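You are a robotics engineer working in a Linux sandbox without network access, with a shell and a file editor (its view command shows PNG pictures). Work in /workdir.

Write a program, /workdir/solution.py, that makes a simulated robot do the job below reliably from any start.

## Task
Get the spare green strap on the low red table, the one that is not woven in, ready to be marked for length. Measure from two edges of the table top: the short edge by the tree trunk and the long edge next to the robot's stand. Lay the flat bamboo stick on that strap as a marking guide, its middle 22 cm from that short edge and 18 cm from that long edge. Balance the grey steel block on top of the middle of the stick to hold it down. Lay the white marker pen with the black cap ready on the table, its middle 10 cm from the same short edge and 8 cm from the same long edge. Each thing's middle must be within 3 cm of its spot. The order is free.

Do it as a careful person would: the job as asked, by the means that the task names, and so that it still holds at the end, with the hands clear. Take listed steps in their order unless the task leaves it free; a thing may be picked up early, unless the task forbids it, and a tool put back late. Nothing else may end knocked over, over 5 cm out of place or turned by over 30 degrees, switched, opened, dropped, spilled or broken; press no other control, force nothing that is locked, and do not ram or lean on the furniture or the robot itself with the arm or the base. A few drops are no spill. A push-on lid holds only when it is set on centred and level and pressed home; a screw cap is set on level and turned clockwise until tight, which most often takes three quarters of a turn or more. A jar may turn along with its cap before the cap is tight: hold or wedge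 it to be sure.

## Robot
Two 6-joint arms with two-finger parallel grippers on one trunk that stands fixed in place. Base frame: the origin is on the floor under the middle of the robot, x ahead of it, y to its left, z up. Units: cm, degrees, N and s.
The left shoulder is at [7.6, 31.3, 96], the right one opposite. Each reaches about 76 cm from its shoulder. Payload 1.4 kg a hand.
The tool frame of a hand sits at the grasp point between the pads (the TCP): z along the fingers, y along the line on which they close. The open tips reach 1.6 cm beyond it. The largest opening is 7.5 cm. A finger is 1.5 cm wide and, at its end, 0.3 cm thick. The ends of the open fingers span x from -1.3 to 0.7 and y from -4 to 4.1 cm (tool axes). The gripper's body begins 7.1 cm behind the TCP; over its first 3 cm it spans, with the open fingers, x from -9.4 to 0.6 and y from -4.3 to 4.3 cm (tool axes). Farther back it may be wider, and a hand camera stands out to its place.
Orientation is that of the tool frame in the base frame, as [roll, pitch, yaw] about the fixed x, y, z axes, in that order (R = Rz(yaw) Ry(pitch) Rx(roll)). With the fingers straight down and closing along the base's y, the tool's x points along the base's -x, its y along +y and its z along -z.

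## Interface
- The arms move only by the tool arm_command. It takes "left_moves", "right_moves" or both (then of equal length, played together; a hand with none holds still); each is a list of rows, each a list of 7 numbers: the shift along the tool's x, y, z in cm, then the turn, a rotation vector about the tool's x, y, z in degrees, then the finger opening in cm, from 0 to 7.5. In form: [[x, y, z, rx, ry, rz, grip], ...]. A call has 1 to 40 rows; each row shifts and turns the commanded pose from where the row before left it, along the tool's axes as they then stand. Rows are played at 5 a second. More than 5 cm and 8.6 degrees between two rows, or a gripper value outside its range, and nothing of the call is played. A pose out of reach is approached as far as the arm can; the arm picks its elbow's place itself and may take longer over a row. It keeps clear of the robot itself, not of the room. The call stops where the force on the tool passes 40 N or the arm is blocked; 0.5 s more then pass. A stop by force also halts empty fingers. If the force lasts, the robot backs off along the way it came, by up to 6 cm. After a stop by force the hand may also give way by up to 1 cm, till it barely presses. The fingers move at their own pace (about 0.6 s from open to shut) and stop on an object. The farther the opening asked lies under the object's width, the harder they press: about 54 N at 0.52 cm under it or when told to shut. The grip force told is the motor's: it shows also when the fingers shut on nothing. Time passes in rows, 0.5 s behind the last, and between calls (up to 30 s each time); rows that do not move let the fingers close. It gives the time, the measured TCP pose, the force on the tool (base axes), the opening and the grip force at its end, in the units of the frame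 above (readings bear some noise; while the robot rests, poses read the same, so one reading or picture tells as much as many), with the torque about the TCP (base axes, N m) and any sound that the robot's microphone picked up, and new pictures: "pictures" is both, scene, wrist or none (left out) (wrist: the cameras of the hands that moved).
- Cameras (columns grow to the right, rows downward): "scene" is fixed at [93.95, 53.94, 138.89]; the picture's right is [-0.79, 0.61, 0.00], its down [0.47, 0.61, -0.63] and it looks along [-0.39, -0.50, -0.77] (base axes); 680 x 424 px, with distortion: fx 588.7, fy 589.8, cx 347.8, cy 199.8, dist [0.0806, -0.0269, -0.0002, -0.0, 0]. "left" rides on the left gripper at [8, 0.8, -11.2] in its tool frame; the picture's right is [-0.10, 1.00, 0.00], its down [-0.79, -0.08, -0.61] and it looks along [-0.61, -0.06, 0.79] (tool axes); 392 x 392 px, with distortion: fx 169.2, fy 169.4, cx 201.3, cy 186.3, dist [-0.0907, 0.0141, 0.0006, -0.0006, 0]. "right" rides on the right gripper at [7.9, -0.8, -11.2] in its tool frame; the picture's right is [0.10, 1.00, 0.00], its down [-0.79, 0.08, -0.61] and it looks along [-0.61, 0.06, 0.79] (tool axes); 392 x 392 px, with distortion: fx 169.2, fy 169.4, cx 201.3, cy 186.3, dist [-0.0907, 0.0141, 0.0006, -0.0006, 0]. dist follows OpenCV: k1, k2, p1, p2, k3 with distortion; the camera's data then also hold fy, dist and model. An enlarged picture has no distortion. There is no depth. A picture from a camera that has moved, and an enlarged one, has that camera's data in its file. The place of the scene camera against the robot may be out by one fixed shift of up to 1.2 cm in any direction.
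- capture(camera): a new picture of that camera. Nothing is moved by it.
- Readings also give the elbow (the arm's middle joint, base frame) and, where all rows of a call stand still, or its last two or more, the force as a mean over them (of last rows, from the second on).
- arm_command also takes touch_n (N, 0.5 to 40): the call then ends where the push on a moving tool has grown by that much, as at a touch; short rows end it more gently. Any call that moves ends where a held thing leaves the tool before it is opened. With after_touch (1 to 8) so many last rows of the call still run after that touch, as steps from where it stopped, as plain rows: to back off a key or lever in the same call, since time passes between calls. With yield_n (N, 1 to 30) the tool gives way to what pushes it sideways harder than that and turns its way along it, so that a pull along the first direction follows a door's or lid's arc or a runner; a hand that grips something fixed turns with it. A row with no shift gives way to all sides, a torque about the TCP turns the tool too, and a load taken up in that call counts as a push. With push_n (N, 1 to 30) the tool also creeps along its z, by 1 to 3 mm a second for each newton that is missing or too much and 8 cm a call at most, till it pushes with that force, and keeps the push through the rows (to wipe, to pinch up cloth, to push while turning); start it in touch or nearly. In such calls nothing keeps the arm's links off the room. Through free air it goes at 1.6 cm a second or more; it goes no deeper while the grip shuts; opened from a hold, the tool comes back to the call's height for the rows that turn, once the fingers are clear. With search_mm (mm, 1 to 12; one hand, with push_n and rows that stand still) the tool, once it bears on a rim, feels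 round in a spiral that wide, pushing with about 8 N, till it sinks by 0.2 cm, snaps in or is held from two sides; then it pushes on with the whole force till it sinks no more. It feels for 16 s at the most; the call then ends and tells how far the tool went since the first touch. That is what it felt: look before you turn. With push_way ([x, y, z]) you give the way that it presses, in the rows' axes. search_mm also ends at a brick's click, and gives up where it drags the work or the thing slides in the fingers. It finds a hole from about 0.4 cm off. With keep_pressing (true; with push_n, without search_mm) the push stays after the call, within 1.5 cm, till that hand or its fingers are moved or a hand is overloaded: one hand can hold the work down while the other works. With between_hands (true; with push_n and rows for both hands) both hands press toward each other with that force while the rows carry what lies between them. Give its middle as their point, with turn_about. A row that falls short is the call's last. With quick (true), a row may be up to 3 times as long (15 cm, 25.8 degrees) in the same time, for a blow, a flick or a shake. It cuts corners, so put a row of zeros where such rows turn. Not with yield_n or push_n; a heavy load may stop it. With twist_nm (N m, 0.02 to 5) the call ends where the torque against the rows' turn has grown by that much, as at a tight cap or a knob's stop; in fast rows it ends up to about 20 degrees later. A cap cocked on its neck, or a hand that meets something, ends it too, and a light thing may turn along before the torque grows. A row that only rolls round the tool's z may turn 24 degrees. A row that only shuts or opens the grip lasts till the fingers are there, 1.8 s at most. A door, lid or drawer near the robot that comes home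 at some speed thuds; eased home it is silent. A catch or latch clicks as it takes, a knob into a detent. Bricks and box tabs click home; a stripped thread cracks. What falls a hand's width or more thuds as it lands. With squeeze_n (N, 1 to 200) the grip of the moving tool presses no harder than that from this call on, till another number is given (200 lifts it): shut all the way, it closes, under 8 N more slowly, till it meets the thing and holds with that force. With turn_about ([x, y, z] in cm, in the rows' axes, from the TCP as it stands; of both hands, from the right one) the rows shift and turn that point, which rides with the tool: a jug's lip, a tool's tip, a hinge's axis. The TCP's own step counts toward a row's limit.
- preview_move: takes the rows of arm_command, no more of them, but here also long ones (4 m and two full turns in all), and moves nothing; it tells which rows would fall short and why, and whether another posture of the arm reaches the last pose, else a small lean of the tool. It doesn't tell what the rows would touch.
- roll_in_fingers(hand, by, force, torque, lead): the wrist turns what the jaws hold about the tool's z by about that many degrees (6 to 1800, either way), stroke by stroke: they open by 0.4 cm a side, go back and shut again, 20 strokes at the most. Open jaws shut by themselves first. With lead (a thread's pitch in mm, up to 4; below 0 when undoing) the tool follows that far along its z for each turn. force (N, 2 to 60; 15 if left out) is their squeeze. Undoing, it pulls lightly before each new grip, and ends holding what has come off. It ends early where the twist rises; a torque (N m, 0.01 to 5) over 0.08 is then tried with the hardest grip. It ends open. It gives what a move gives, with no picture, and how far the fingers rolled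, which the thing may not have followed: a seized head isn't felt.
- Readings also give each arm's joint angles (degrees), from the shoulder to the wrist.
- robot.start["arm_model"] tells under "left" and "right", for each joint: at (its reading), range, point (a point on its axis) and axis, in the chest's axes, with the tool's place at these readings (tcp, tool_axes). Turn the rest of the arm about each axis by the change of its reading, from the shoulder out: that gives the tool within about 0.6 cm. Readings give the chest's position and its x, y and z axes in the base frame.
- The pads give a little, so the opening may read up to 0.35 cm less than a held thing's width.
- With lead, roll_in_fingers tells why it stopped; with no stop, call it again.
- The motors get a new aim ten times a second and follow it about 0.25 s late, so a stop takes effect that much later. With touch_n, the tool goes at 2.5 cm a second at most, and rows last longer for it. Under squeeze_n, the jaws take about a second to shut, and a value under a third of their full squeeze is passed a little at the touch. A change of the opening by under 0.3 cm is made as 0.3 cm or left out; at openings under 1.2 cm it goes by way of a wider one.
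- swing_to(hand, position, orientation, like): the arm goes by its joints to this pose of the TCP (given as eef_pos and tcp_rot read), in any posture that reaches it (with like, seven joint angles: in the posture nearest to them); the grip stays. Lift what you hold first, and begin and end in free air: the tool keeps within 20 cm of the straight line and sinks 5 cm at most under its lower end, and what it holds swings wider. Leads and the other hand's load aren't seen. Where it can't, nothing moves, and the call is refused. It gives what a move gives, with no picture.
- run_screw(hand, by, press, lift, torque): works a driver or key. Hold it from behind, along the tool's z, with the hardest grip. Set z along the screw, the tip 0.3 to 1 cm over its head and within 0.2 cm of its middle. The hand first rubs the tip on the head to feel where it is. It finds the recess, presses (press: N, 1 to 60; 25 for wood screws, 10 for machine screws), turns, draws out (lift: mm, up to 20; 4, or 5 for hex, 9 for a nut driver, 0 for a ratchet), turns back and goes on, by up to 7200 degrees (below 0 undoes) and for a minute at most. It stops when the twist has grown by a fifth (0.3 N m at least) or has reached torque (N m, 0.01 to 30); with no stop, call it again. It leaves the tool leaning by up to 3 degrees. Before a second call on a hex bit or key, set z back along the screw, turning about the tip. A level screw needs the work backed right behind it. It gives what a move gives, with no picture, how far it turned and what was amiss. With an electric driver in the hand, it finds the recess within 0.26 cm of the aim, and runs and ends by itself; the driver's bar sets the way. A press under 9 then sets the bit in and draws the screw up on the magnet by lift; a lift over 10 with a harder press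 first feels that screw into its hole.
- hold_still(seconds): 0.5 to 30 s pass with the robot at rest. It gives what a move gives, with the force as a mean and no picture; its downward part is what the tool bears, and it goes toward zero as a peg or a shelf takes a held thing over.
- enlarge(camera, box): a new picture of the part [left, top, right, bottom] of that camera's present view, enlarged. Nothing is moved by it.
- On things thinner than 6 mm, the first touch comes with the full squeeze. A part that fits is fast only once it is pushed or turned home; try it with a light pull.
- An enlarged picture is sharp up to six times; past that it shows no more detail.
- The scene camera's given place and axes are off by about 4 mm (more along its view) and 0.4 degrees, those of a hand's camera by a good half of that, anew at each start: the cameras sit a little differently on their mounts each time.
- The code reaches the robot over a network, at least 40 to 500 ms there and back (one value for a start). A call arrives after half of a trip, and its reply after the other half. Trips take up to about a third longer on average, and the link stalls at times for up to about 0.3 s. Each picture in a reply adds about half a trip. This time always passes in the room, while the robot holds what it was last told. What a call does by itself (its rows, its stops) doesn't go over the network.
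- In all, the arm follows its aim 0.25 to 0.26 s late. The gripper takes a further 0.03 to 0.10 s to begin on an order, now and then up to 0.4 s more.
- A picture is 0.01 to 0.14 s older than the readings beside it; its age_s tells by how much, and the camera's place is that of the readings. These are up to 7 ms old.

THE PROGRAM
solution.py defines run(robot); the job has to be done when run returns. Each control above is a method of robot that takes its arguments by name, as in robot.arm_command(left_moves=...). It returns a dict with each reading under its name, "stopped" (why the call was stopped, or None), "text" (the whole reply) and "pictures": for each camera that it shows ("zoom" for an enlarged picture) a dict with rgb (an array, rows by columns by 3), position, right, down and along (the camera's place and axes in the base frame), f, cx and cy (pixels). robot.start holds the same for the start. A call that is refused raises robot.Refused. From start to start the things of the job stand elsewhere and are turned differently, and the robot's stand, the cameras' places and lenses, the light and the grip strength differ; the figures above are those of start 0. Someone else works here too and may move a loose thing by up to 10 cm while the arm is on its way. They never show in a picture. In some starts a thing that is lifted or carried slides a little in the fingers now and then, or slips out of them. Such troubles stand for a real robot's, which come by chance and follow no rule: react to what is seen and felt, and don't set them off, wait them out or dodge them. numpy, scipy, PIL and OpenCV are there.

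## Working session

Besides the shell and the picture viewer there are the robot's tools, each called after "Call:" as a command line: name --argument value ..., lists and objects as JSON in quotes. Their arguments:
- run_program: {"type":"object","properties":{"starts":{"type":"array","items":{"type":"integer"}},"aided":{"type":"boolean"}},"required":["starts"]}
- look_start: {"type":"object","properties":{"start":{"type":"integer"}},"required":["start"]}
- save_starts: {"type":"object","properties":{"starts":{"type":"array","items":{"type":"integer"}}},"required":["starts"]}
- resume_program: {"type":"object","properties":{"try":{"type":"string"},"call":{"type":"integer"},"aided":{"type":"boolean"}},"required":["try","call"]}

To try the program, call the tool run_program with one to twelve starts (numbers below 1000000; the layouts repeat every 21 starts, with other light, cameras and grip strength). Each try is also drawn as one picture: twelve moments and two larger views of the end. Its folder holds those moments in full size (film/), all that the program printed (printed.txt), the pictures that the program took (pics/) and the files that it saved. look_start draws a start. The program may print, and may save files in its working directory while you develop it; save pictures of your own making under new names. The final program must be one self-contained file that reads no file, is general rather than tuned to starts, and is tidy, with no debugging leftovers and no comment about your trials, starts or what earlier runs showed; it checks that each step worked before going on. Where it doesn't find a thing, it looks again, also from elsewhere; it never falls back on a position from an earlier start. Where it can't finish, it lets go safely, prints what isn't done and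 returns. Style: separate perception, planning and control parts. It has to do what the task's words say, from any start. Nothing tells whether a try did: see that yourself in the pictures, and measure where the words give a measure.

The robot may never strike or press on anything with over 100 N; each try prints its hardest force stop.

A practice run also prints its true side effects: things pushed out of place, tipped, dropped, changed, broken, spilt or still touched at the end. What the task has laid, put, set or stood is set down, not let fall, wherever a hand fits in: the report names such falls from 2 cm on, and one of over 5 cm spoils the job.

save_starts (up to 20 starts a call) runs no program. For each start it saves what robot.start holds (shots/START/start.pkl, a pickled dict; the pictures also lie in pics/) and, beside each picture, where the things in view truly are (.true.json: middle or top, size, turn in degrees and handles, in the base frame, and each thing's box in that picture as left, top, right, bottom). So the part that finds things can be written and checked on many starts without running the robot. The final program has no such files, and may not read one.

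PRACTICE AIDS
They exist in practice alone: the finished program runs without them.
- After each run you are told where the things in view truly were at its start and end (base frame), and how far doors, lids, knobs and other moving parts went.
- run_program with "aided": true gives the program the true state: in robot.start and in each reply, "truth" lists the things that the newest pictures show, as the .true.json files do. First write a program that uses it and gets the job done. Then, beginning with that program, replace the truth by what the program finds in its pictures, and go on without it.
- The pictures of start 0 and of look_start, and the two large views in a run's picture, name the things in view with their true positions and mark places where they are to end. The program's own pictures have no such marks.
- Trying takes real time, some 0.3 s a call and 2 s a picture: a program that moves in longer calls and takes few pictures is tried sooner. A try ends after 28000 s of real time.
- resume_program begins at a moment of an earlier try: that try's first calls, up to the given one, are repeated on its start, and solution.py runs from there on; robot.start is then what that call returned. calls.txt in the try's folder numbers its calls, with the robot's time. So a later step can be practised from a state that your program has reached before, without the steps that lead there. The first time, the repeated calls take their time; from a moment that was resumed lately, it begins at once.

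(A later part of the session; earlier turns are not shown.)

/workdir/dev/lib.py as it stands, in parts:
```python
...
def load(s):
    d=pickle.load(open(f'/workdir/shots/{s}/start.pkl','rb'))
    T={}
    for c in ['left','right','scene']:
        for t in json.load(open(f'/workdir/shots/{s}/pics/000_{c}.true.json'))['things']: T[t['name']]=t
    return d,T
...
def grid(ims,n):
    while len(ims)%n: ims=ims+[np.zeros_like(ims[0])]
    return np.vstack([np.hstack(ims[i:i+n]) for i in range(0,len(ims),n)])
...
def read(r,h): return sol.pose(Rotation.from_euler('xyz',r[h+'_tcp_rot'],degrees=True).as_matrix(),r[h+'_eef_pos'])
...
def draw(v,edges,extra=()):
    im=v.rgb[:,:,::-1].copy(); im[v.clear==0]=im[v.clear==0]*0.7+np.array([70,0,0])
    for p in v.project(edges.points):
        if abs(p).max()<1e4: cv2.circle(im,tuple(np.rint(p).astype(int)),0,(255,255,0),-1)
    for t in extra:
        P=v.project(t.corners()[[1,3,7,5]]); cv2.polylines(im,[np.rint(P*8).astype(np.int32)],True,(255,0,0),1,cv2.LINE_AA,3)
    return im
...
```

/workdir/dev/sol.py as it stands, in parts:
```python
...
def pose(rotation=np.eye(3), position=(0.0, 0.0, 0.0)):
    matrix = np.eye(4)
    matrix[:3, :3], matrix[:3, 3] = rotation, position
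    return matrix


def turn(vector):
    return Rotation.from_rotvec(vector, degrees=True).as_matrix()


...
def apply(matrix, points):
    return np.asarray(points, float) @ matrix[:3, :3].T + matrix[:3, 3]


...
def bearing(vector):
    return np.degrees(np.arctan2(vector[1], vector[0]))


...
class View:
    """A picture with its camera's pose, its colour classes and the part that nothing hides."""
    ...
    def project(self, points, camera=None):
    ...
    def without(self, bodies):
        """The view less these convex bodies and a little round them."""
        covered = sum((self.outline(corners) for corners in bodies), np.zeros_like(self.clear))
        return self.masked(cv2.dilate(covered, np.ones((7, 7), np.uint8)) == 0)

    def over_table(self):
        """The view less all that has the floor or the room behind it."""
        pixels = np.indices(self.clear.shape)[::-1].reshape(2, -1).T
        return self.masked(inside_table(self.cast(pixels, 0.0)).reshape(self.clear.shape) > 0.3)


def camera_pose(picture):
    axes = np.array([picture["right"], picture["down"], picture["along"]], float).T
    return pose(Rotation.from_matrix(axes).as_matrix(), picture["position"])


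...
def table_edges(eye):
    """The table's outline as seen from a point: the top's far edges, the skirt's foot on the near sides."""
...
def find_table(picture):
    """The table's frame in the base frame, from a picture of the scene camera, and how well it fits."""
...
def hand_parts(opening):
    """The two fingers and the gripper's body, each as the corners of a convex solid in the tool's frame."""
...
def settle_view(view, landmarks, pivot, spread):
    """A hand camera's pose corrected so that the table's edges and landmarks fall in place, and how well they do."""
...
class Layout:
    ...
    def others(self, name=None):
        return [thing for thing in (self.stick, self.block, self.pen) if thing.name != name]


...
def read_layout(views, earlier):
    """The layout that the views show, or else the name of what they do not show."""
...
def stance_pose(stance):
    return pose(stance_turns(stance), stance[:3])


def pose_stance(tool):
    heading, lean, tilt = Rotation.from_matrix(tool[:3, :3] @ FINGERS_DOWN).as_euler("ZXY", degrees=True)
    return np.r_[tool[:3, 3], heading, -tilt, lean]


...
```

Call:
run_program --starts '[116,117,118,119,120]'

```text
start 116: the program ran to its end; ended at 316 s after 159 calls; force stops 0; side effects: none; picture: runs/019_start116/film.png
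truly, at the start (base frame, cm): bamboo packing stick middle [62.7, 14.0, 52.3], turned -180.0 degrees; red table top top [55.0, -10.0, 52.0], turned 88.0 degrees; steel weight middle [47.3, -4.8, 53.3], turned 90.0 degrees; marker pen middle [40.4, -31.6, 52.9], turned 90.0 degrees; spare strap on the red table middle [49.5, -0.3, 52.1], its own corners [[36.2, -5.7, 52.0], [60.9, 2.6, 52.1], [73.4, 9.6, 52.3], [24.5, -6.7, 52.4]], 100% lying open; second long strap on the red table middle [58.7, -20.8, 52.1], its own corners [[34.4, -25.6, 52.1], [83.4, -19.1, 52.3], [78.7, -17.9, 52.1], [50.7, -20.5, 52.1]], 100% lying open; low table middle [55.0, -10.0, 26.0], turned 88.0 degrees; fourth long strap on the red table middle [61.1, -16.5, 52.1], its own corners [[37.5, -18.4, 52.1], [84.8, -16.3, 51.9], [84.8, -14.8, 51.9], [37.5, -16.9, 52.1]], 100% lying open; far cross strap on the red table middle [61.8, -23.8, 52.2], its own corners [[63.4, -36.5, 52.0], [62.4, -13.7, 52.2], [59.2, 3.0, 52.2], [60.7, -50.5, 52.7]], 100% lying open; first long strap on the red table middle [62.6, -21.9, 52.1], its own corners [[39.7, -25.3, 52.0], [85.7, -20.3, 51.5], [85.6, -18.8, 51.5], [39.6, -23.8, 52.0]], 100% lying open; third long strap on the red table middle [64.2, -18.3, 52.6], its own corners [[42.4, -20.6, 52.7], [86.2, -18.8, 52.8], [76.5, -17.0, 52.8], [49.3, -18.3, 52.7]], 100% lying open; middle cross strap on the red table middle [64.8, -20.7, 52.1], its own corners [[65.9, -40.3, 52.1], [64.8, -1.0, 52.3], [63.4, -1.1, 52.3], [64.4, -40.3, 52.1]], 100% lying open; near cross strap on the red table middle [68.0, -17.9, 52.3], its own corners [[70.5, -36.6, 52.1], [67.1, 1.7, 52.2], [64.2, 8.2, 54.1], [69.1, -44.4, 52.9]], 100% lying open
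truly, at the end (base frame, cm): bamboo packing stick middle [50.9, -0.3, 52.4], turned -162.0 degrees; red table top top [55.0, -10.0, 52.0], turned 88.0 degrees; steel weight middle [51.7, 0.3, 54.0], turned 19.0 degrees; marker pen middle [42.0, 12.6, 52.9], turned -118.0 degrees; spare strap on the red table middle [49.7, -0.2, 52.3], its own corners [[36.3, -5.6, 52.5], [61.1, 2.6, 52.0], [73.6, 9.6, 52.3], [24.6, -6.5, 53.4]], 100% lying open; second long strap on the red table middle [58.7, -20.8, 52.1], its own corners [[34.4, -25.5, 52.1], [83.4, -19.1, 52.3], [78.7, -17.9, 52.1], [50.7, -20.5, 52.1]], 100% lying open; far cross strap on the red table middle [61.9, -23.8, 52.2], its own corners [[63.4, -36.5, 52.0], [62.5, -13.7, 52.2], [59.5, 3.0, 52.1], [60.6, -50.6, 52.7]], 100% lying open; fourth long strap on the red table middle [61.1, -16.5, 52.1], its own corners [[37.5, -18.4, 52.1], [84.8, -16.4, 51.9], [84.8, -14.9, 51.9], [37.5, -16.9, 52.1]], 100% lying open; first long strap on the red table middle [62.6, -21.9, 52.1], its own corners [[39.7, -25.2, 52.0], [85.7, -20.3, 51.5], [85.6, -18.8, 51.5], [39.6, -23.7, 52.0]], 100% lying open; low table middle [55.0, -10.0, 26.0], turned 88.0 degrees; third long strap on the red table middle [64.3, -18.3, 52.6], its own corners [[42.4, -20.5, 52.7], [86.2, -18.8, 52.8], [76.5, -17.0, 52.8], [49.3, -18.3, 52.7]], 100% lying open; middle cross strap on the red table middle [64.8, -20.7, 52.1], its own corners [[65.9, -40.3, 52.1], [64.9, -1.0, 52.3], [63.4, -1.1, 52.3], [64.4, -40.3, 52.1]], 100% lying open; near cross strap on the red table middle [68.0, -17.9, 52.3], its own corners [[70.5, -36.6, 52.1], [67.1, 1.7, 52.2], [64.3, 8.2, 54.1], [69.1, -44.5, 52.9]], 100% lying open
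Done: the stick lies on the spare strap, the block is balanced on it and the pen lies ready.

start 117: the program ran to its end; ended at 236 s after 134 calls; force stops 0; side effects: none; picture: runs/019_start117/film.png
truly, at the start (base frame, cm): bamboo packing stick middle [51.4, 10.2, 52.3], turned -180.0 degrees; red table top top [55.0, -15.0, 52.0], turned 88.0 degrees; steel weight middle [38.8, 8.3, 53.2], turned 90.0 degrees; marker pen middle [42.2, -36.6, 52.9], turned 90.0 degrees; spare strap on the red table middle [49.5, -5.3, 52.1], its own corners [[36.2, -10.7, 52.0], [60.9, -2.4, 52.0], [73.4, 4.6, 52.3], [24.5, -11.7, 52.4]], 100% lying open; second long strap on the red table middle [58.7, -25.8, 52.1], its own corners [[34.4, -30.6, 52.1], [83.4, -24.1, 52.3], [78.7, -22.9, 52.1], [50.7, -25.5, 52.1]], 100% lying open; low table middle [55.0, -15.0, 26.0], turned 88.0 degrees; fourth long strap on the red table middle [61.1, -21.6, 52.1], its own corners [[37.5, -23.4, 52.1], [84.8, -21.4, 51.9], [84.8, -19.9, 51.9], [37.4, -21.9, 52.1]], 100% lying open; far cross strap on the red table middle [61.8, -28.8, 52.2], its own corners [[63.4, -41.5, 52.0], [62.4, -18.7, 52.2], [59.2, -2.0, 52.2], [60.7, -55.6, 52.7]], 100% lying open; first long strap on the red table middle [62.6, -27.0, 52.1], its own corners [[39.7, -30.3, 52.0], [85.7, -25.3, 51.5], [85.6, -23.8, 51.5], [39.5, -28.8, 52.0]], 100% lying open; third long strap on the red table middle [64.2, -23.4, 52.6], its own corners [[42.4, -25.6, 52.7], [86.2, -23.8, 52.8], [76.5, -22.0, 52.8], [49.3, -23.3, 52.7]], 100% lying open; middle cross strap on the red table middle [64.8, -25.7, 52.1], its own corners [[65.9, -45.3, 52.1], [64.8, -6.1, 52.3], [63.4, -6.1, 52.3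], [64.4, -45.3, 52.1]], 100% lying open; near cross strap on the red table middle [68.0, -22.9, 52.3], its own corners [[70.5, -41.7, 52.1], [67.1, -3.3, 52.2], [64.2, 3.2, 54.1], [69.1, -49.5, 52.9]], 100% lying open
truly, at the end (base frame, cm): bamboo packing stick middle [51.2, -5.2, 52.4], turned -161.0 degrees; red table top top [55.0, -15.0, 52.0], turned 88.0 degrees; steel weight middle [51.5, -4.8, 54.0], turned 18.0 degrees; marker pen middle [41.7, 6.8, 52.9], turned -121.0 degrees; spare strap on the red table middle [49.6, -5.2, 52.1], its own corners [[36.3, -10.7, 52.0], [61.0, -2.4, 52.0], [73.5, 4.6, 52.3], [24.5, -11.6, 52.4]], 100% lying open; second long strap on the red table middle [58.7, -25.8, 52.1], its own corners [[34.4, -30.6, 52.1], [83.4, -24.1, 52.3], [78.7, -22.9, 52.1], [50.7, -25.5, 52.1]], 100% lying open; far cross strap on the red table middle [61.8, -28.8, 52.2], its own corners [[63.4, -41.5, 52.0], [62.4, -18.7, 52.2], [59.3, -2.0, 52.1], [60.7, -55.6, 52.7]], 100% lying open; fourth long strap on the red table middle [61.1, -21.6, 52.1], its own corners [[37.5, -23.4, 52.1], [84.8, -21.4, 51.9], [84.8, -19.9, 51.9], [37.4, -21.9, 52.1]], 100% lying open; first long strap on the red table middle [62.6, -27.0, 52.1], its own corners [[39.7, -30.3, 52.0], [85.7, -25.3, 51.5], [85.6, -23.8, 51.5], [39.5, -28.8, 52.0]], 100% lying open; low table middle [55.0, -15.0, 26.0], turned 88.0 degrees; third long strap on the red table middle [64.2, -23.4, 52.6], its own corners [[42.4, -25.6, 52.7], [86.2, -23.8, 52.8], [76.5, -22.0, 52.8], [49.3, -23.3, 52.6]], 100% lying open; middle cross strap on the red table middle [64.8, -25.7, 52.1], its own corners [[65.9, -45.3, 52.1], [64.9, -6.1, 52.3], [63.4, -6.1, 52.3], [64.4, -45.3, 52.1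]], 100% lying open; near cross strap on the red table middle [68.0, -22.9, 52.3], its own corners [[70.5, -41.7, 52.1], [67.1, -3.3, 52.2], [64.2, 3.2, 54.1], [69.1, -49.5, 52.9]], 100% lying open
Done: the stick lies on the spare strap, the block is balanced on it and the pen lies ready.

start 118: the program ran to its end; ended at 152 s after 74 calls; force stops 0; side effects: none; picture: runs/019_start118/film.png
truly, at the start (base frame, cm): bamboo packing stick middle [42.0, 14.4, 52.3], turned 180.0 degrees; red table top top [55.0, -15.0, 52.0], turned 88.0 degrees; steel weight middle [45.7, -1.3, 53.3], turned 90.0 degrees; marker pen middle [55.6, -38.2, 52.9], turned 90.0 degrees; second long strap on the red table middle [58.7, -25.8, 52.1], its own corners [[34.4, -30.6, 52.1], [83.4, -24.1, 52.3], [78.7, -22.9, 52.1], [50.7, -25.5, 52.1]], 100% lying open; fourth long strap on the red table middle [61.1, -21.6, 52.1], its own corners [[37.5, -23.4, 52.1], [84.8, -21.4, 51.9], [84.8, -19.9, 51.9], [37.4, -21.9, 52.1]], 100% lying open; far cross strap on the red table middle [61.8, -28.8, 52.2], its own corners [[63.4, -41.5, 52.0], [62.4, -18.7, 52.2], [59.2, -2.0, 52.2], [60.7, -55.6, 52.7]], 100% lying open; first long strap on the red table middle [62.6, -27.0, 52.1], its own corners [[39.7, -30.3, 52.0], [85.7, -25.3, 51.5], [85.6, -23.8, 51.5], [39.5, -28.8, 52.0]], 100% lying open; third long strap on the red table middle [64.2, -23.4, 52.6], its own corners [[42.4, -25.6, 52.7], [86.2, -23.8, 52.8], [76.5, -22.0, 52.8], [49.3, -23.3, 52.7]], 100% lying open; low table middle [55.0, -15.0, 26.0], turned 88.0 degrees; middle cross strap on the red table middle [64.8, -25.7, 52.1], its own corners [[65.9, -45.3, 52.1], [64.8, -6.1,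 52.3], [63.4, -6.1, 52.3], [64.4, -45.3, 52.1]], 100% lying open; spare strap on the red table middle [49.5, -5.3, 52.1], its own corners [[36.2, -10.7, 52.0], [60.9, -2.4, 52.1], [73.4, 4.6, 52.3], [24.5, -11.7, 52.4]], 100% lying open; near cross strap on the red table middle [68.0, -22.9, 52.3], its own corners [[70.5, -41.7, 52.1], [67.1, -3.3, 52.2], [64.2, 3.2, 54.1], [69.1, -49.5, 52.9]], 100% lying open
truly, at the end (base frame, cm): bamboo packing stick middle [42.0, 14.4, 52.3], turned 180.0 degrees; red table top top [55.0, -15.0, 52.0], turned 88.0 degrees; steel weight middle [45.0, 1.3, 53.2], turned 12.0 degrees; marker pen middle [41.2, 4.4, 54.6], turned -116.0 degrees; spare strap on the red table middle [49.5, -5.3, 52.1], its own corners [[36.2, -10.7, 52.0], [60.9, -2.4, 52.0], [73.4, 4.6, 52.3], [24.4, -11.7, 52.4]], 100% lying open; low table middle [55.0, -15.0, 26.0], turned 88.0 degrees; second long strap on the red table middle [58.7, -25.8, 52.1], its own corners [[34.4, -30.6, 52.1], [83.4, -24.1, 52.3], [78.7, -22.9, 52.1], [50.7, -25.5, 52.1]], 100% lying open; fourth long strap on the red table middle [61.1, -21.6, 52.1], its own corners [[37.5, -23.4, 52.1], [84.8, -21.4, 51.9], [84.8, -19.9, 51.9], [37.5, -21.9, 52.1]], 100% lying open; far cross strap on the red table middle [61.8, -28.8, 52.2], its own corners [[63.4, -41.5, 52.0], [62.4, -18.7, 52.2], [59.2, -2.0, 52.2], [60.7, -55.6, 52.7]], 100% lying open; first long strap on the red table middle [62.6, -27.0, 52.1], its own corners [[39.7, -30.3, 52.0], [85.7, -25.3, 51.5], [85.6, -23.8, 51.5], [39.5, -28.8, 52.0]], 100% lying open; third long strap on the red table middle [64.2, -23.4, 52.6], its own corners [[42.4, -25.6, 52.6], [86.2, -23.8, 52.8], [76.5, -22.0, 52.8], [49.3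, -23.3, 52.6]], 100% lying open; middle cross strap on the red table middle [64.8, -25.7, 52.1], its own corners [[65.9, -45.3, 52.1], [64.9, -6.1, 52.3], [63.4, -6.1, 52.3], [64.4, -45.3, 52.1]], 100% lying open; near cross strap on the red table middle [68.0, -22.9, 52.3], its own corners [[70.5, -41.7, 52.1], [67.1, -3.3, 52.2], [64.3, 3.2, 54.1], [69.1, -49.5, 52.9]], 100% lying open
Stopped: the stick is not to be seen
Not done: the bamboo stick does not lie at its spot on the spare strap.
Not done: the steel block is not balanced on the stick.
Not done: the marker pen does not lie at its spot.

start 119: the program ran to its end; ended at 426 s after 204 calls; force stops 0; side effects: none; picture: runs/019_start119/film.png
truly, at the start (base frame, cm): bamboo packing stick middle [68.1, 16.4, 52.3], turned -180.0 degrees; red table top top [60.0, -10.0, 52.0], turned 88.0 degrees; steel weight middle [52.8, 2.8, 53.3], turned 90.0 degrees; marker pen middle [58.2, -36.1, 52.9], turned 90.0 degrees; spare strap on the red table middle [54.5, -0.3, 52.1], its own corners [[41.2, -5.7, 52.0], [65.9, 2.6, 52.1], [78.4, 9.6, 52.3], [29.5, -6.7, 52.4]], 100% lying open; low table middle [60.0, -10.0, 26.0], turned 88.0 degrees; second long strap on the red table middle [63.7, -20.8, 52.1], its own corners [[39.4, -25.6, 52.1], [88.4, -19.1, 52.3], [83.7, -17.9, 52.1], [55.7, -20.5, 52.1]], 100% lying open; fourth long strap on the red table middle [66.1, -16.5, 52.1], its own corners [[42.5, -18.4, 52.1], [89.8, -16.3, 51.9], [89.8, -14.8, 51.9], [42.5, -16.9, 52.1]], 100% lying open; far cross strap on the red table middle [66.8, -23.8, 52.2], its own corners [[68.4, -36.5, 52.0], [67.4, -13.7, 52.2], [64.2, 3.0, 52.2], [65.7, -50.5, 52.7]], 100% lying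 open; first long strap on the red table middle [67.6, -21.9, 52.1], its own corners [[44.7, -25.3, 52.0], [90.7, -20.3, 51.5], [90.6, -18.8, 51.5], [44.6, -23.8, 52.0]], 100% lying open; third long strap on the red table middle [69.2, -18.3, 52.6], its own corners [[47.4, -20.6, 52.7], [91.2, -18.8, 52.8], [81.5, -17.0, 52.8], [54.3, -18.3, 52.7]], 100% lying open; middle cross strap on the red table middle [69.8, -20.7, 52.1], its own corners [[70.9, -40.3, 52.1], [69.8, -1.0, 52.3], [68.4, -1.1, 52.3], [69.4, -40.3, 52.1]], 100% lying open; near cross strap on the red table middle [73.0, -17.9, 52.3], its own corners [[75.5, -36.6, 52.1], [72.1, 1.7, 52.2], [69.2, 8.2, 54.1], [74.1, -44.4, 52.9]], 100% lying open
truly, at the end (base frame, cm): bamboo packing stick middle [56.6, 0.0, 52.4], turned -160.0 degrees; red table top top [60.0, -10.0, 52.0], turned 88.0 degrees; steel weight middle [57.3, 0.3, 54.0], turned 19.0 degrees; marker pen middle [48.4, 12.4, 53.0], turned -122.0 degrees; spare strap on the red table middle [54.6, -0.2, 52.1], its own corners [[41.3, -5.7, 52.0], [66.0, 2.6, 52.0], [78.6, 9.6, 52.3], [29.6, -6.6, 52.4]], 100% lying open; second long strap on the red table middle [63.7, -20.8, 52.1], its own corners [[39.4, -25.6, 52.1], [88.4, -19.1, 52.3], [83.7, -17.9, 52.1], [55.7, -20.5, 52.1]], 100% lying open; far cross strap on the red table middle [66.9, -23.8, 52.2], its own corners [[68.4, -36.5, 52.0], [67.4, -13.7, 52.2], [64.3, 3.0, 52.1], [65.7, -50.6, 52.7]], 100% lying open; fourth long strap on the red table middle [66.1, -16.5, 52.1], its own corners [[42.5, -18.4, 52.1], [89.8, -16.3, 51.9], [89.8, -14.8, 51.9], [42.5, -16.9, 52.1]], 100% lying open; first long strap on the red table middle [67.6, -21.9, 52.1], its own corners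 [[44.7, -25.3, 52.0], [90.7, -20.3, 51.5], [90.6, -18.8, 51.5], [44.5, -23.8, 52.0]], 100% lying open; low table middle [60.0, -10.0, 26.0], turned 88.0 degrees; third long strap on the red table middle [69.2, -18.3, 52.6], its own corners [[47.4, -20.5, 52.7], [91.2, -18.8, 52.8], [81.5, -17.0, 52.8], [54.3, -18.3, 52.6]], 100% lying open; middle cross strap on the red table middle [69.8, -20.7, 52.1], its own corners [[70.9, -40.3, 52.1], [69.9, -1.0, 52.3], [68.4, -1.1, 52.3], [69.4, -40.3, 52.1]], 100% lying open; near cross strap on the red table middle [73.0, -17.9, 52.3], its own corners [[75.5, -36.6, 52.1], [72.1, 1.7, 52.2], [69.2, 8.2, 54.1], [74.1, -44.5, 52.9]], 100% lying open
Looking again: the pen is not where it was
Looking again: the load has slipped out of the fingers
Done: the stick lies on the spare strap, the block is balanced on it and the pen lies ready.

start 120: the program ran to its end; ended at 273 s after 140 calls; force stops 0; side effects: none; picture: runs/019_start120/film.png
truly, at the start (base frame, cm): bamboo packing stick middle [61.0, 4.7, 52.3], turned -180.0 degrees; red table top top [55.0, -20.0, 52.0], turned 88.0 degrees; steel weight middle [39.3, -0.4, 53.2], turned 90.0 degrees; marker pen middle [44.2, -39.0, 53.0], turned 90.0 degrees; second long strap on the red table middle [58.7, -30.8, 52.1], its own corners [[34.4, -35.6, 52.2], [83.4, -29.1, 52.3], [78.7, -27.9, 52.1], [50.7, -30.5, 52.1]], 100% lying open; spare strap on the red table middle [49.5, -10.3, 52.1], its own corners [[36.2, -15.7, 52.0], [60.9, -7.4, 52.0], [73.4, -0.4, 52.3], [24.5, -16.7, 52.4]], 100% lying open; fourth long strap on the red table middle [61.1, -26.6, 52.1], its own corners [[37.5, -28.4, 52.1], [84.8, -26.4, 51.9],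 [84.8, -24.9, 51.9], [37.4, -26.9, 52.1]], 100% lying open; low table middle [55.0, -20.0, 26.0], turned 88.0 degrees; far cross strap on the red table middle [61.8, -33.8, 52.2], its own corners [[63.4, -46.5, 52.0], [62.4, -23.7, 52.2], [59.2, -7.0, 52.2], [60.7, -60.6, 52.7]], 100% lying open; first long strap on the red table middle [62.6, -32.0, 52.1], its own corners [[39.7, -35.3, 52.0], [85.7, -30.3, 51.5], [85.6, -28.8, 51.5], [39.5, -33.8, 52.0]], 100% lying open; third long strap on the red table middle [64.2, -28.4, 52.6], its own corners [[42.4, -30.6, 52.7], [86.2, -28.8, 52.8], [76.5, -27.0, 52.8], [49.3, -28.3, 52.7]], 100% lying open; middle cross strap on the red table middle [64.8, -30.7, 52.1], its own corners [[65.9, -50.3, 52.1], [64.8, -11.1, 52.3], [63.4, -11.1, 52.3], [64.4, -50.3, 52.1]], 100% lying open; near cross strap on the red table middle [68.0, -27.9, 52.3], its own corners [[70.5, -46.7, 52.1], [67.1, -8.3, 52.2], [64.2, -1.8, 54.1], [69.1, -54.5, 52.9]], 100% lying open
truly, at the end (base frame, cm): bamboo packing stick middle [51.5, -10.1, 52.4], turned 18.0 degrees; red table top top [55.0, -20.0, 52.0], turned 88.0 degrees; steel weight middle [51.5, -10.0, 54.0], turned 17.0 degrees; marker pen middle [41.9, 1.9, 52.8], turned 59.0 degrees; spare strap on the red table middle [49.5, -10.3, 52.1], its own corners [[36.2, -15.7, 52.0], [61.0, -7.5, 52.0], [73.5, -0.4, 52.3], [24.5, -16.6, 52.4]], 100% lying open; second long strap on the red table middle [58.7, -30.8, 52.1], its own corners [[34.4, -35.6, 52.1], [83.4, -29.1, 52.3], [78.7, -27.9, 52.1], [50.7, -30.5, 52.1]], 100% lying open; far cross strap on the red table middle [61.8, -33.8, 52.2], its own corners [[63.4, -46.5, 52.0], [62.4, -23.7, 52.3], [59.3, -7.0, 52.1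], [60.7, -60.6, 52.7]], 100% lying open; fourth long strap on the red table middle [61.1, -26.6, 52.1], its own corners [[37.5, -28.4, 52.1], [84.8, -26.4, 51.9], [84.8, -24.9, 51.9], [37.5, -26.9, 52.1]], 100% lying open; first long strap on the red table middle [62.6, -32.0, 52.1], its own corners [[39.7, -35.3, 52.0], [85.7, -30.3, 51.5], [85.6, -28.8, 51.5], [39.5, -33.8, 52.0]], 100% lying open; low table middle [55.0, -20.0, 26.0], turned 88.0 degrees; third long strap on the red table middle [64.2, -28.4, 52.6], its own corners [[42.4, -30.6, 52.7], [86.2, -28.8, 52.8], [76.5, -27.0, 52.8], [49.3, -28.3, 52.7]], 100% lying open; middle cross strap on the red table middle [64.8, -30.7, 52.1], its own corners [[65.9, -50.3, 52.1], [64.8, -11.1, 52.3], [63.4, -11.1, 52.3], [64.4, -50.3, 52.1]], 100% lying open; near cross strap on the red table middle [68.0, -27.9, 52.3], its own corners [[70.5, -46.7, 52.1], [67.1, -8.3, 52.2], [64.2, -1.8, 54.1], [69.1, -54.5, 52.9]], 100% lying open
Done: the stick lies on the spare strap, the block is balanced on it and the pen lies ready.
```

View /workdir/runs/019_start118/film.png

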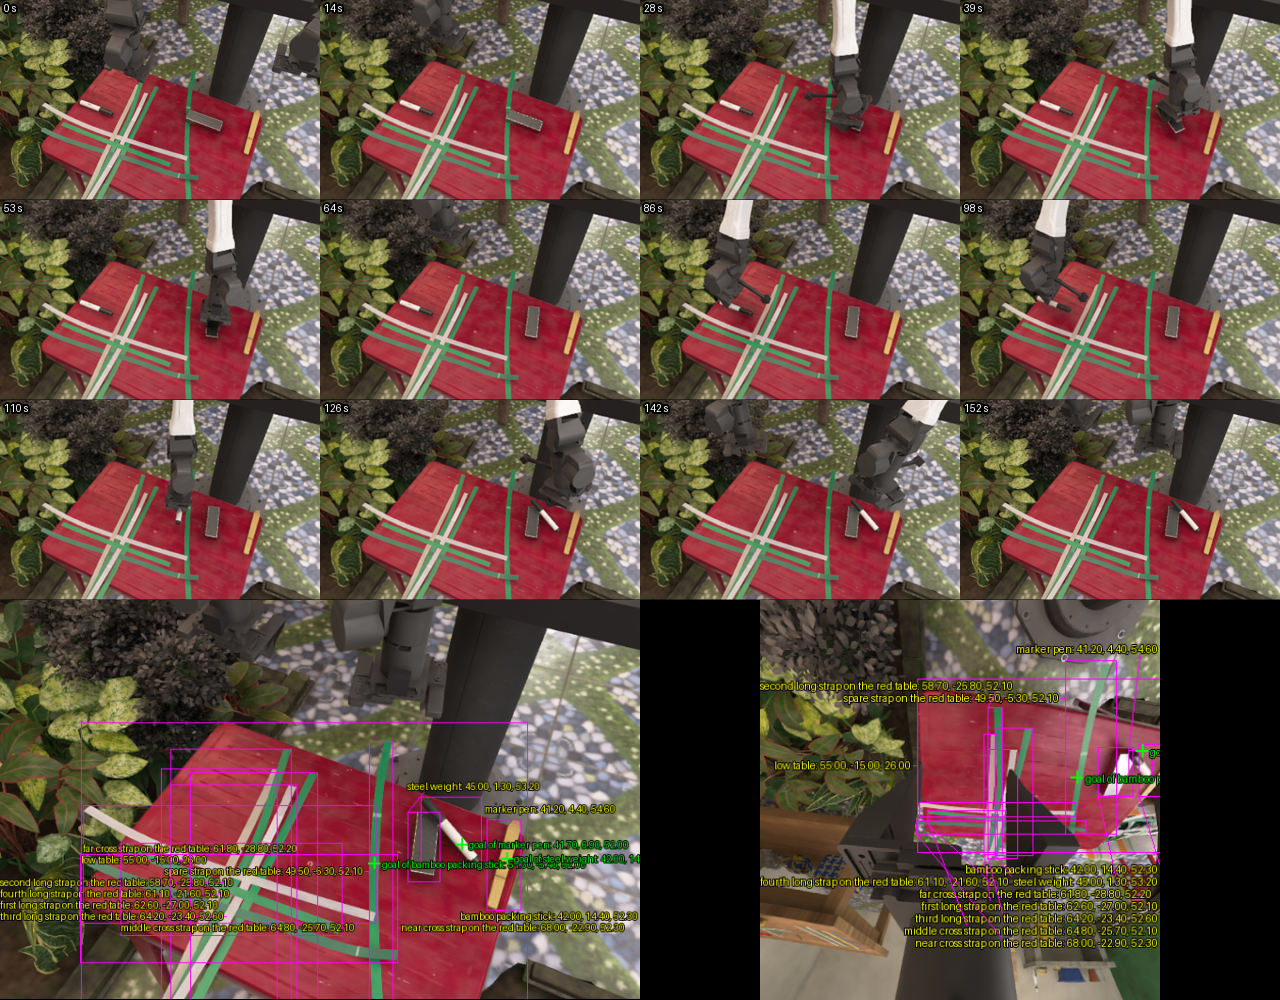

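```bash
cd /workdir/runs/019_start118; ls pics | grep png | tr '\n' ' '; python - <<'E'
import cv2,glob,numpy as np
F=[f for f in sorted(glob.glob('pics/*.png')) if 'scene' not in f and '000_' not in f]
ims=[cv2.imread(f) for f in F[:4]]
cv2.imwrite('/workdir/dev/w.png',np.hstack(ims)); print(F[:4])
E
```

```text
000_left.png 000_right.png 000_scene.png 004_left.png 005_right.png 009_right.png 012_right.png 026_right.png 032_right.png 044_left.png 045_right.png 049_right.png 052_right.png 072_right.png 075_right.png 084_left.png 085_right.png 089_left.png 090_right.png 094_left.png 095_right.png ['pics/004_left.png', 'pics/005_right.png', 'pics/009_right.png', 'pics/012_right.png']
```

View /workdir/dev/w.png

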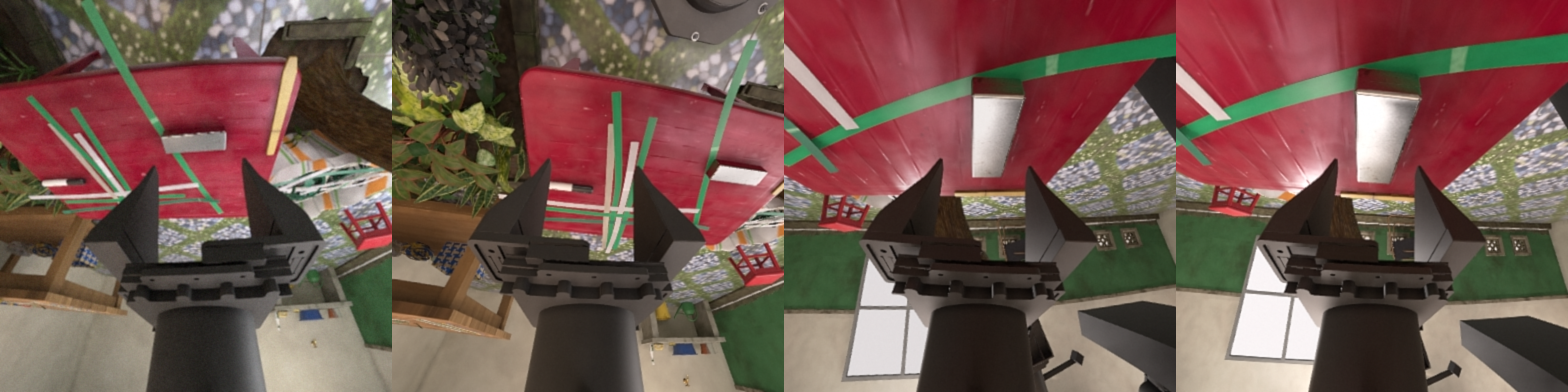

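```bash
cd /workdir/dev; cat ../runs/019_start118/pics/004_left.json | head -c 700; echo; cat > t_replay.py <<'E'
import sys,json,glob
from lib import *
sol.VERBOSE=True
run=sys.argv[1]; P=f'../runs/{run}/pics/'
def pic(n):
    d=json.load(open(P+n+'.json')); d['rgb']=cv2.imread(P+n+'.png')[:,:,::-1].copy(); return d
F,q=sol.find_table(pic('000_scene')); print('table',F[:3,3],sol.bearing(F[:2,0]),q)
st=load(0)[0]
def look(n,err=np.zeros(6),located=False):
    hand=n.split('_')[1]; mount=np.linalg.inv(read(st,hand))@sol.camera_pose(st['pictures'][hand])
    view=sol.View(pic(n)); rd=sol.pose_stance(np.linalg.inv(F)@view.pose@np.linalg.inv(mount))
    tool=sol.stance_pose(rd+err); view.pose=tool@mount
    view=view.without([sol.apply(tool,p) for p in sol.hand_parts(7.5)])
    spread=np.array([0.8,0.8,0.6,2,2,2] if located else [1.3,1.3,1.3,3.5,3.5,3.5])
    cam,q=sol.settle_view(view,None,tool[:3,3],spread); view.pose=cam
    e=sol.pose_stance(cam@np.linalg.inv(mount))-rd; print(n,'q',round(q,2),e)
    return view.over_table(),e
if __name__=='__main__':
    E={'left':np.zeros(6),'right':np.zeros(6)}; ims=[]
    for k,pair in enumerate(sys.argv[2:]):
        V=[]
        for n in pair.split(','):
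            v,E[n.split('_')[1]]=look(n,E[n.split('_')[1]],k>0); V.append(v)
        L=sol.read_layout(V,None); print(L if isinstance(L,str) else L.others())
        ims+=[draw(v,sol.table_edges(v.eye),[] if isinstance(L,str) else L.others()) for v in V]
    cv2.imwrite('w.png',grid(ims,4))
E
python t_replay.py 019_start118 004_left,005_right 044_left,045_right 084_left,085_right 089_left,090_right 2>&1 | cut -c1-260
```

```text
{"position": [27.65, 2.03, 81.51], "right": [0.1037, 0.9945, 0.0122], "down": [0.6712, -0.0789, 0.7371], "along": [0.7341, -0.0683, -0.6757], "f": 169.2, "cx": 201.3, "cy": 186.3, "fy": 169.4, "dist": [-0.0907, 0.0141, 0.0006, -0.0006, 0], "model": "radial", "age_s": 0.123}
table [ 52.29 -18.03  48.54] -0.17754790346129967 0.6252829331618089
004_left q 0.7 [-2.94 -1.31 -0.68  2.85 -1.63 -1.29]
005_right q 0.88 [-2.29 -1.99 -2.16  2.37 -5.8  -2.94]
match Thing(name='block', xy=array([-9.6, 15.3]), yaw=np.float64(90.0), foot=0.0) 0.8762807250022888
match Thing(name='stick', xy=array([ 18. , -29.9]), yaw=np.float64(5.0), foot=0.0) 0.47876909375190735
match Thing(name='pen', xy=array([  1.2, -22.3]), yaw=np.float64(95.0), foot=0.0) 0.793948769569397
strap 0.6262776352291802 22.0 1.5749999999999698
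[Thing(name='stick', xy=array([ 18.06, -30.68]), yaw=np.float64(4.248566469598201), foot=0.0), Thing(name='block', xy=array([-9.2 , 15.24]), yaw=np.float64(92.21783695432389), foot=np.float64(4.221431561741751e-05)), Thing(name='pen', xy=array([  1.72, -22.63]
044_left q 0.71 [-2.49 -1.08 -0.54  2.66 -1.75 -1.42]
045_right q 0.85 [-2.64 -2.38 -2.95  1.6  -4.62 -3.1 ]
match Thing(name='block', xy=array([-10. ,  18.1]), yaw=np.float64(15.0), foot=0.0) 0.8410302400588989
match Thing(name='stick', xy=array([ 19.2, -30.3]), yaw=np.float64(0.0), foot=0.0) 0.5145604610443115
match Thing(name='pen', xy=array([  1.6, -22.7]), yaw=np.float64(95.0), foot=0.0) 0.7113322615623474
strap 0.57396888452204 22.0 1.5499999999999698
[Thing(name='stick', xy=array([ 18.9 , -30.92]), yaw=np.float64(1.3936130079847815), foot=0.0), Thing(name='block', xy=array([-9.89, 18.4 ]), yaw=np.float64(15.214787277624485), foot=np.float64(0.00019074707911764173)), Thing(name='pen', xy=array([  1.42, -22.
084_left q 0.72 [-2.49 -1.12 -0.55  2.64 -1.83 -1.44]
085_right q 0.91 [-2.8  -2.85 -3.45  1.77 -3.99 -2.72]
match Thing(name='block', xy=array([-10. ,  18.1]), yaw=np.float64(15.0), foot=0.0) 0.7596210241317749
match Thing(name='stick', xy=array([ 19.6, -30.3]), yaw=np.float64(175.0), foot=0.0) 0.46220579743385315
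match Thing(name='pen', xy=array([-12.4,  24.1]), yaw=np.float64(75.0), foot=0.0) 0.2613206207752228
pen
089_left q 0.66 [-2.15 -0.66 -0.56  2.6  -1.68 -1.44]
090_right q 0.86 [-1.94 -2.82 -2.75  1.65 -5.31  2.19]
match Thing(name='block', xy=array([-9.6, 18.1]), yaw=np.float64(15.0), foot=0.0) 0.8317916393280029
match Thing(name='stick', xy=array([10. ,  3.3]), yaw=np.float64(85.0), foot=0.0) 0.21493881940841675
match Thing(name='pen', xy=array([-14. ,  18.5]), yaw=np.float64(250.0), foot=0.0) 0.6850128769874573
stick
```

View /workdir/dev/w.png

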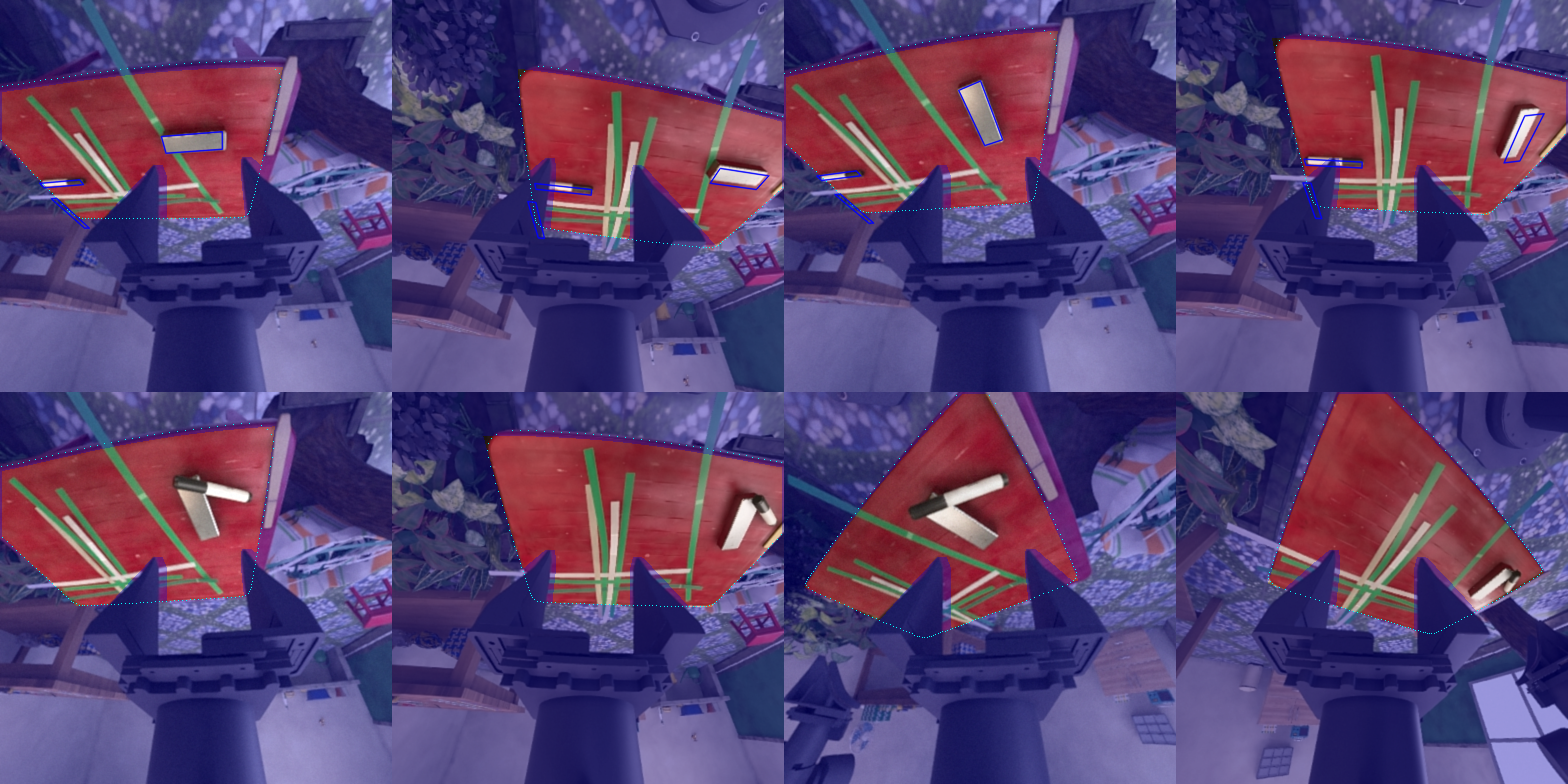

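```bash
cd /workdir/dev; cat > t_sc.py <<'E'
import sys,json
from lib import *
P='../runs/019_start118/pics/'
d=json.load(open(P+'000_scene.json')); d['rgb']=cv2.imread(P+'000_scene.png')[:,:,::-1].copy()
F,q=sol.find_table(d); print(F[:3,3],q, d['position'])
v=sol.View(d); im=v.rgb[:,:,::-1].copy()
T=sol.pose(sol.turn([0,0,-2]),[55,-15,52])
for G,c in ((F,(255,255,0)),(T,(0,255,255))):
    cam=np.linalg.inv(G)@v.pose
    for p in v.project(sol.table_edges(cam[:3,3]).points,cam): cv2.circle(im,tuple(np.rint(p).astype(int)),0,c,-1)
r=cv2.cvtColor((v.colour['red']*255).astype(np.uint8),cv2.COLOR_GRAY2BGR)
cv2.imwrite('w.png',cv2.resize(np.hstack([im[80:,60:600],r[80:,60:600]]),None,fx=1.5,fy=1.5))
E
python t_sc.py; cat t_table.py
```

```text
[ 52.29 -18.03  48.54] 0.6252829331618089 [95.82, 5.66, 134.6]
from lib import *; import sol, time
E=[]
for s in range(40):
    d,T=load(s); t0=time.time()
    F,q=sol.find_table(d['pictures']['scene']); t=T['red table top']
    e=F[:3,3]-t['top']; ray=np.array(t['top'])-d['pictures']['scene']['position']; ray/=np.linalg.norm(ray)
    E.append([*e,e@ray,sol.bearing(F[:2,0])-(t['yaw']-90),q])
    print(s,np.array(E[-1]),round(time.time()-t0,1))
print(np.mean(E,0),np.std(E,0))
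```

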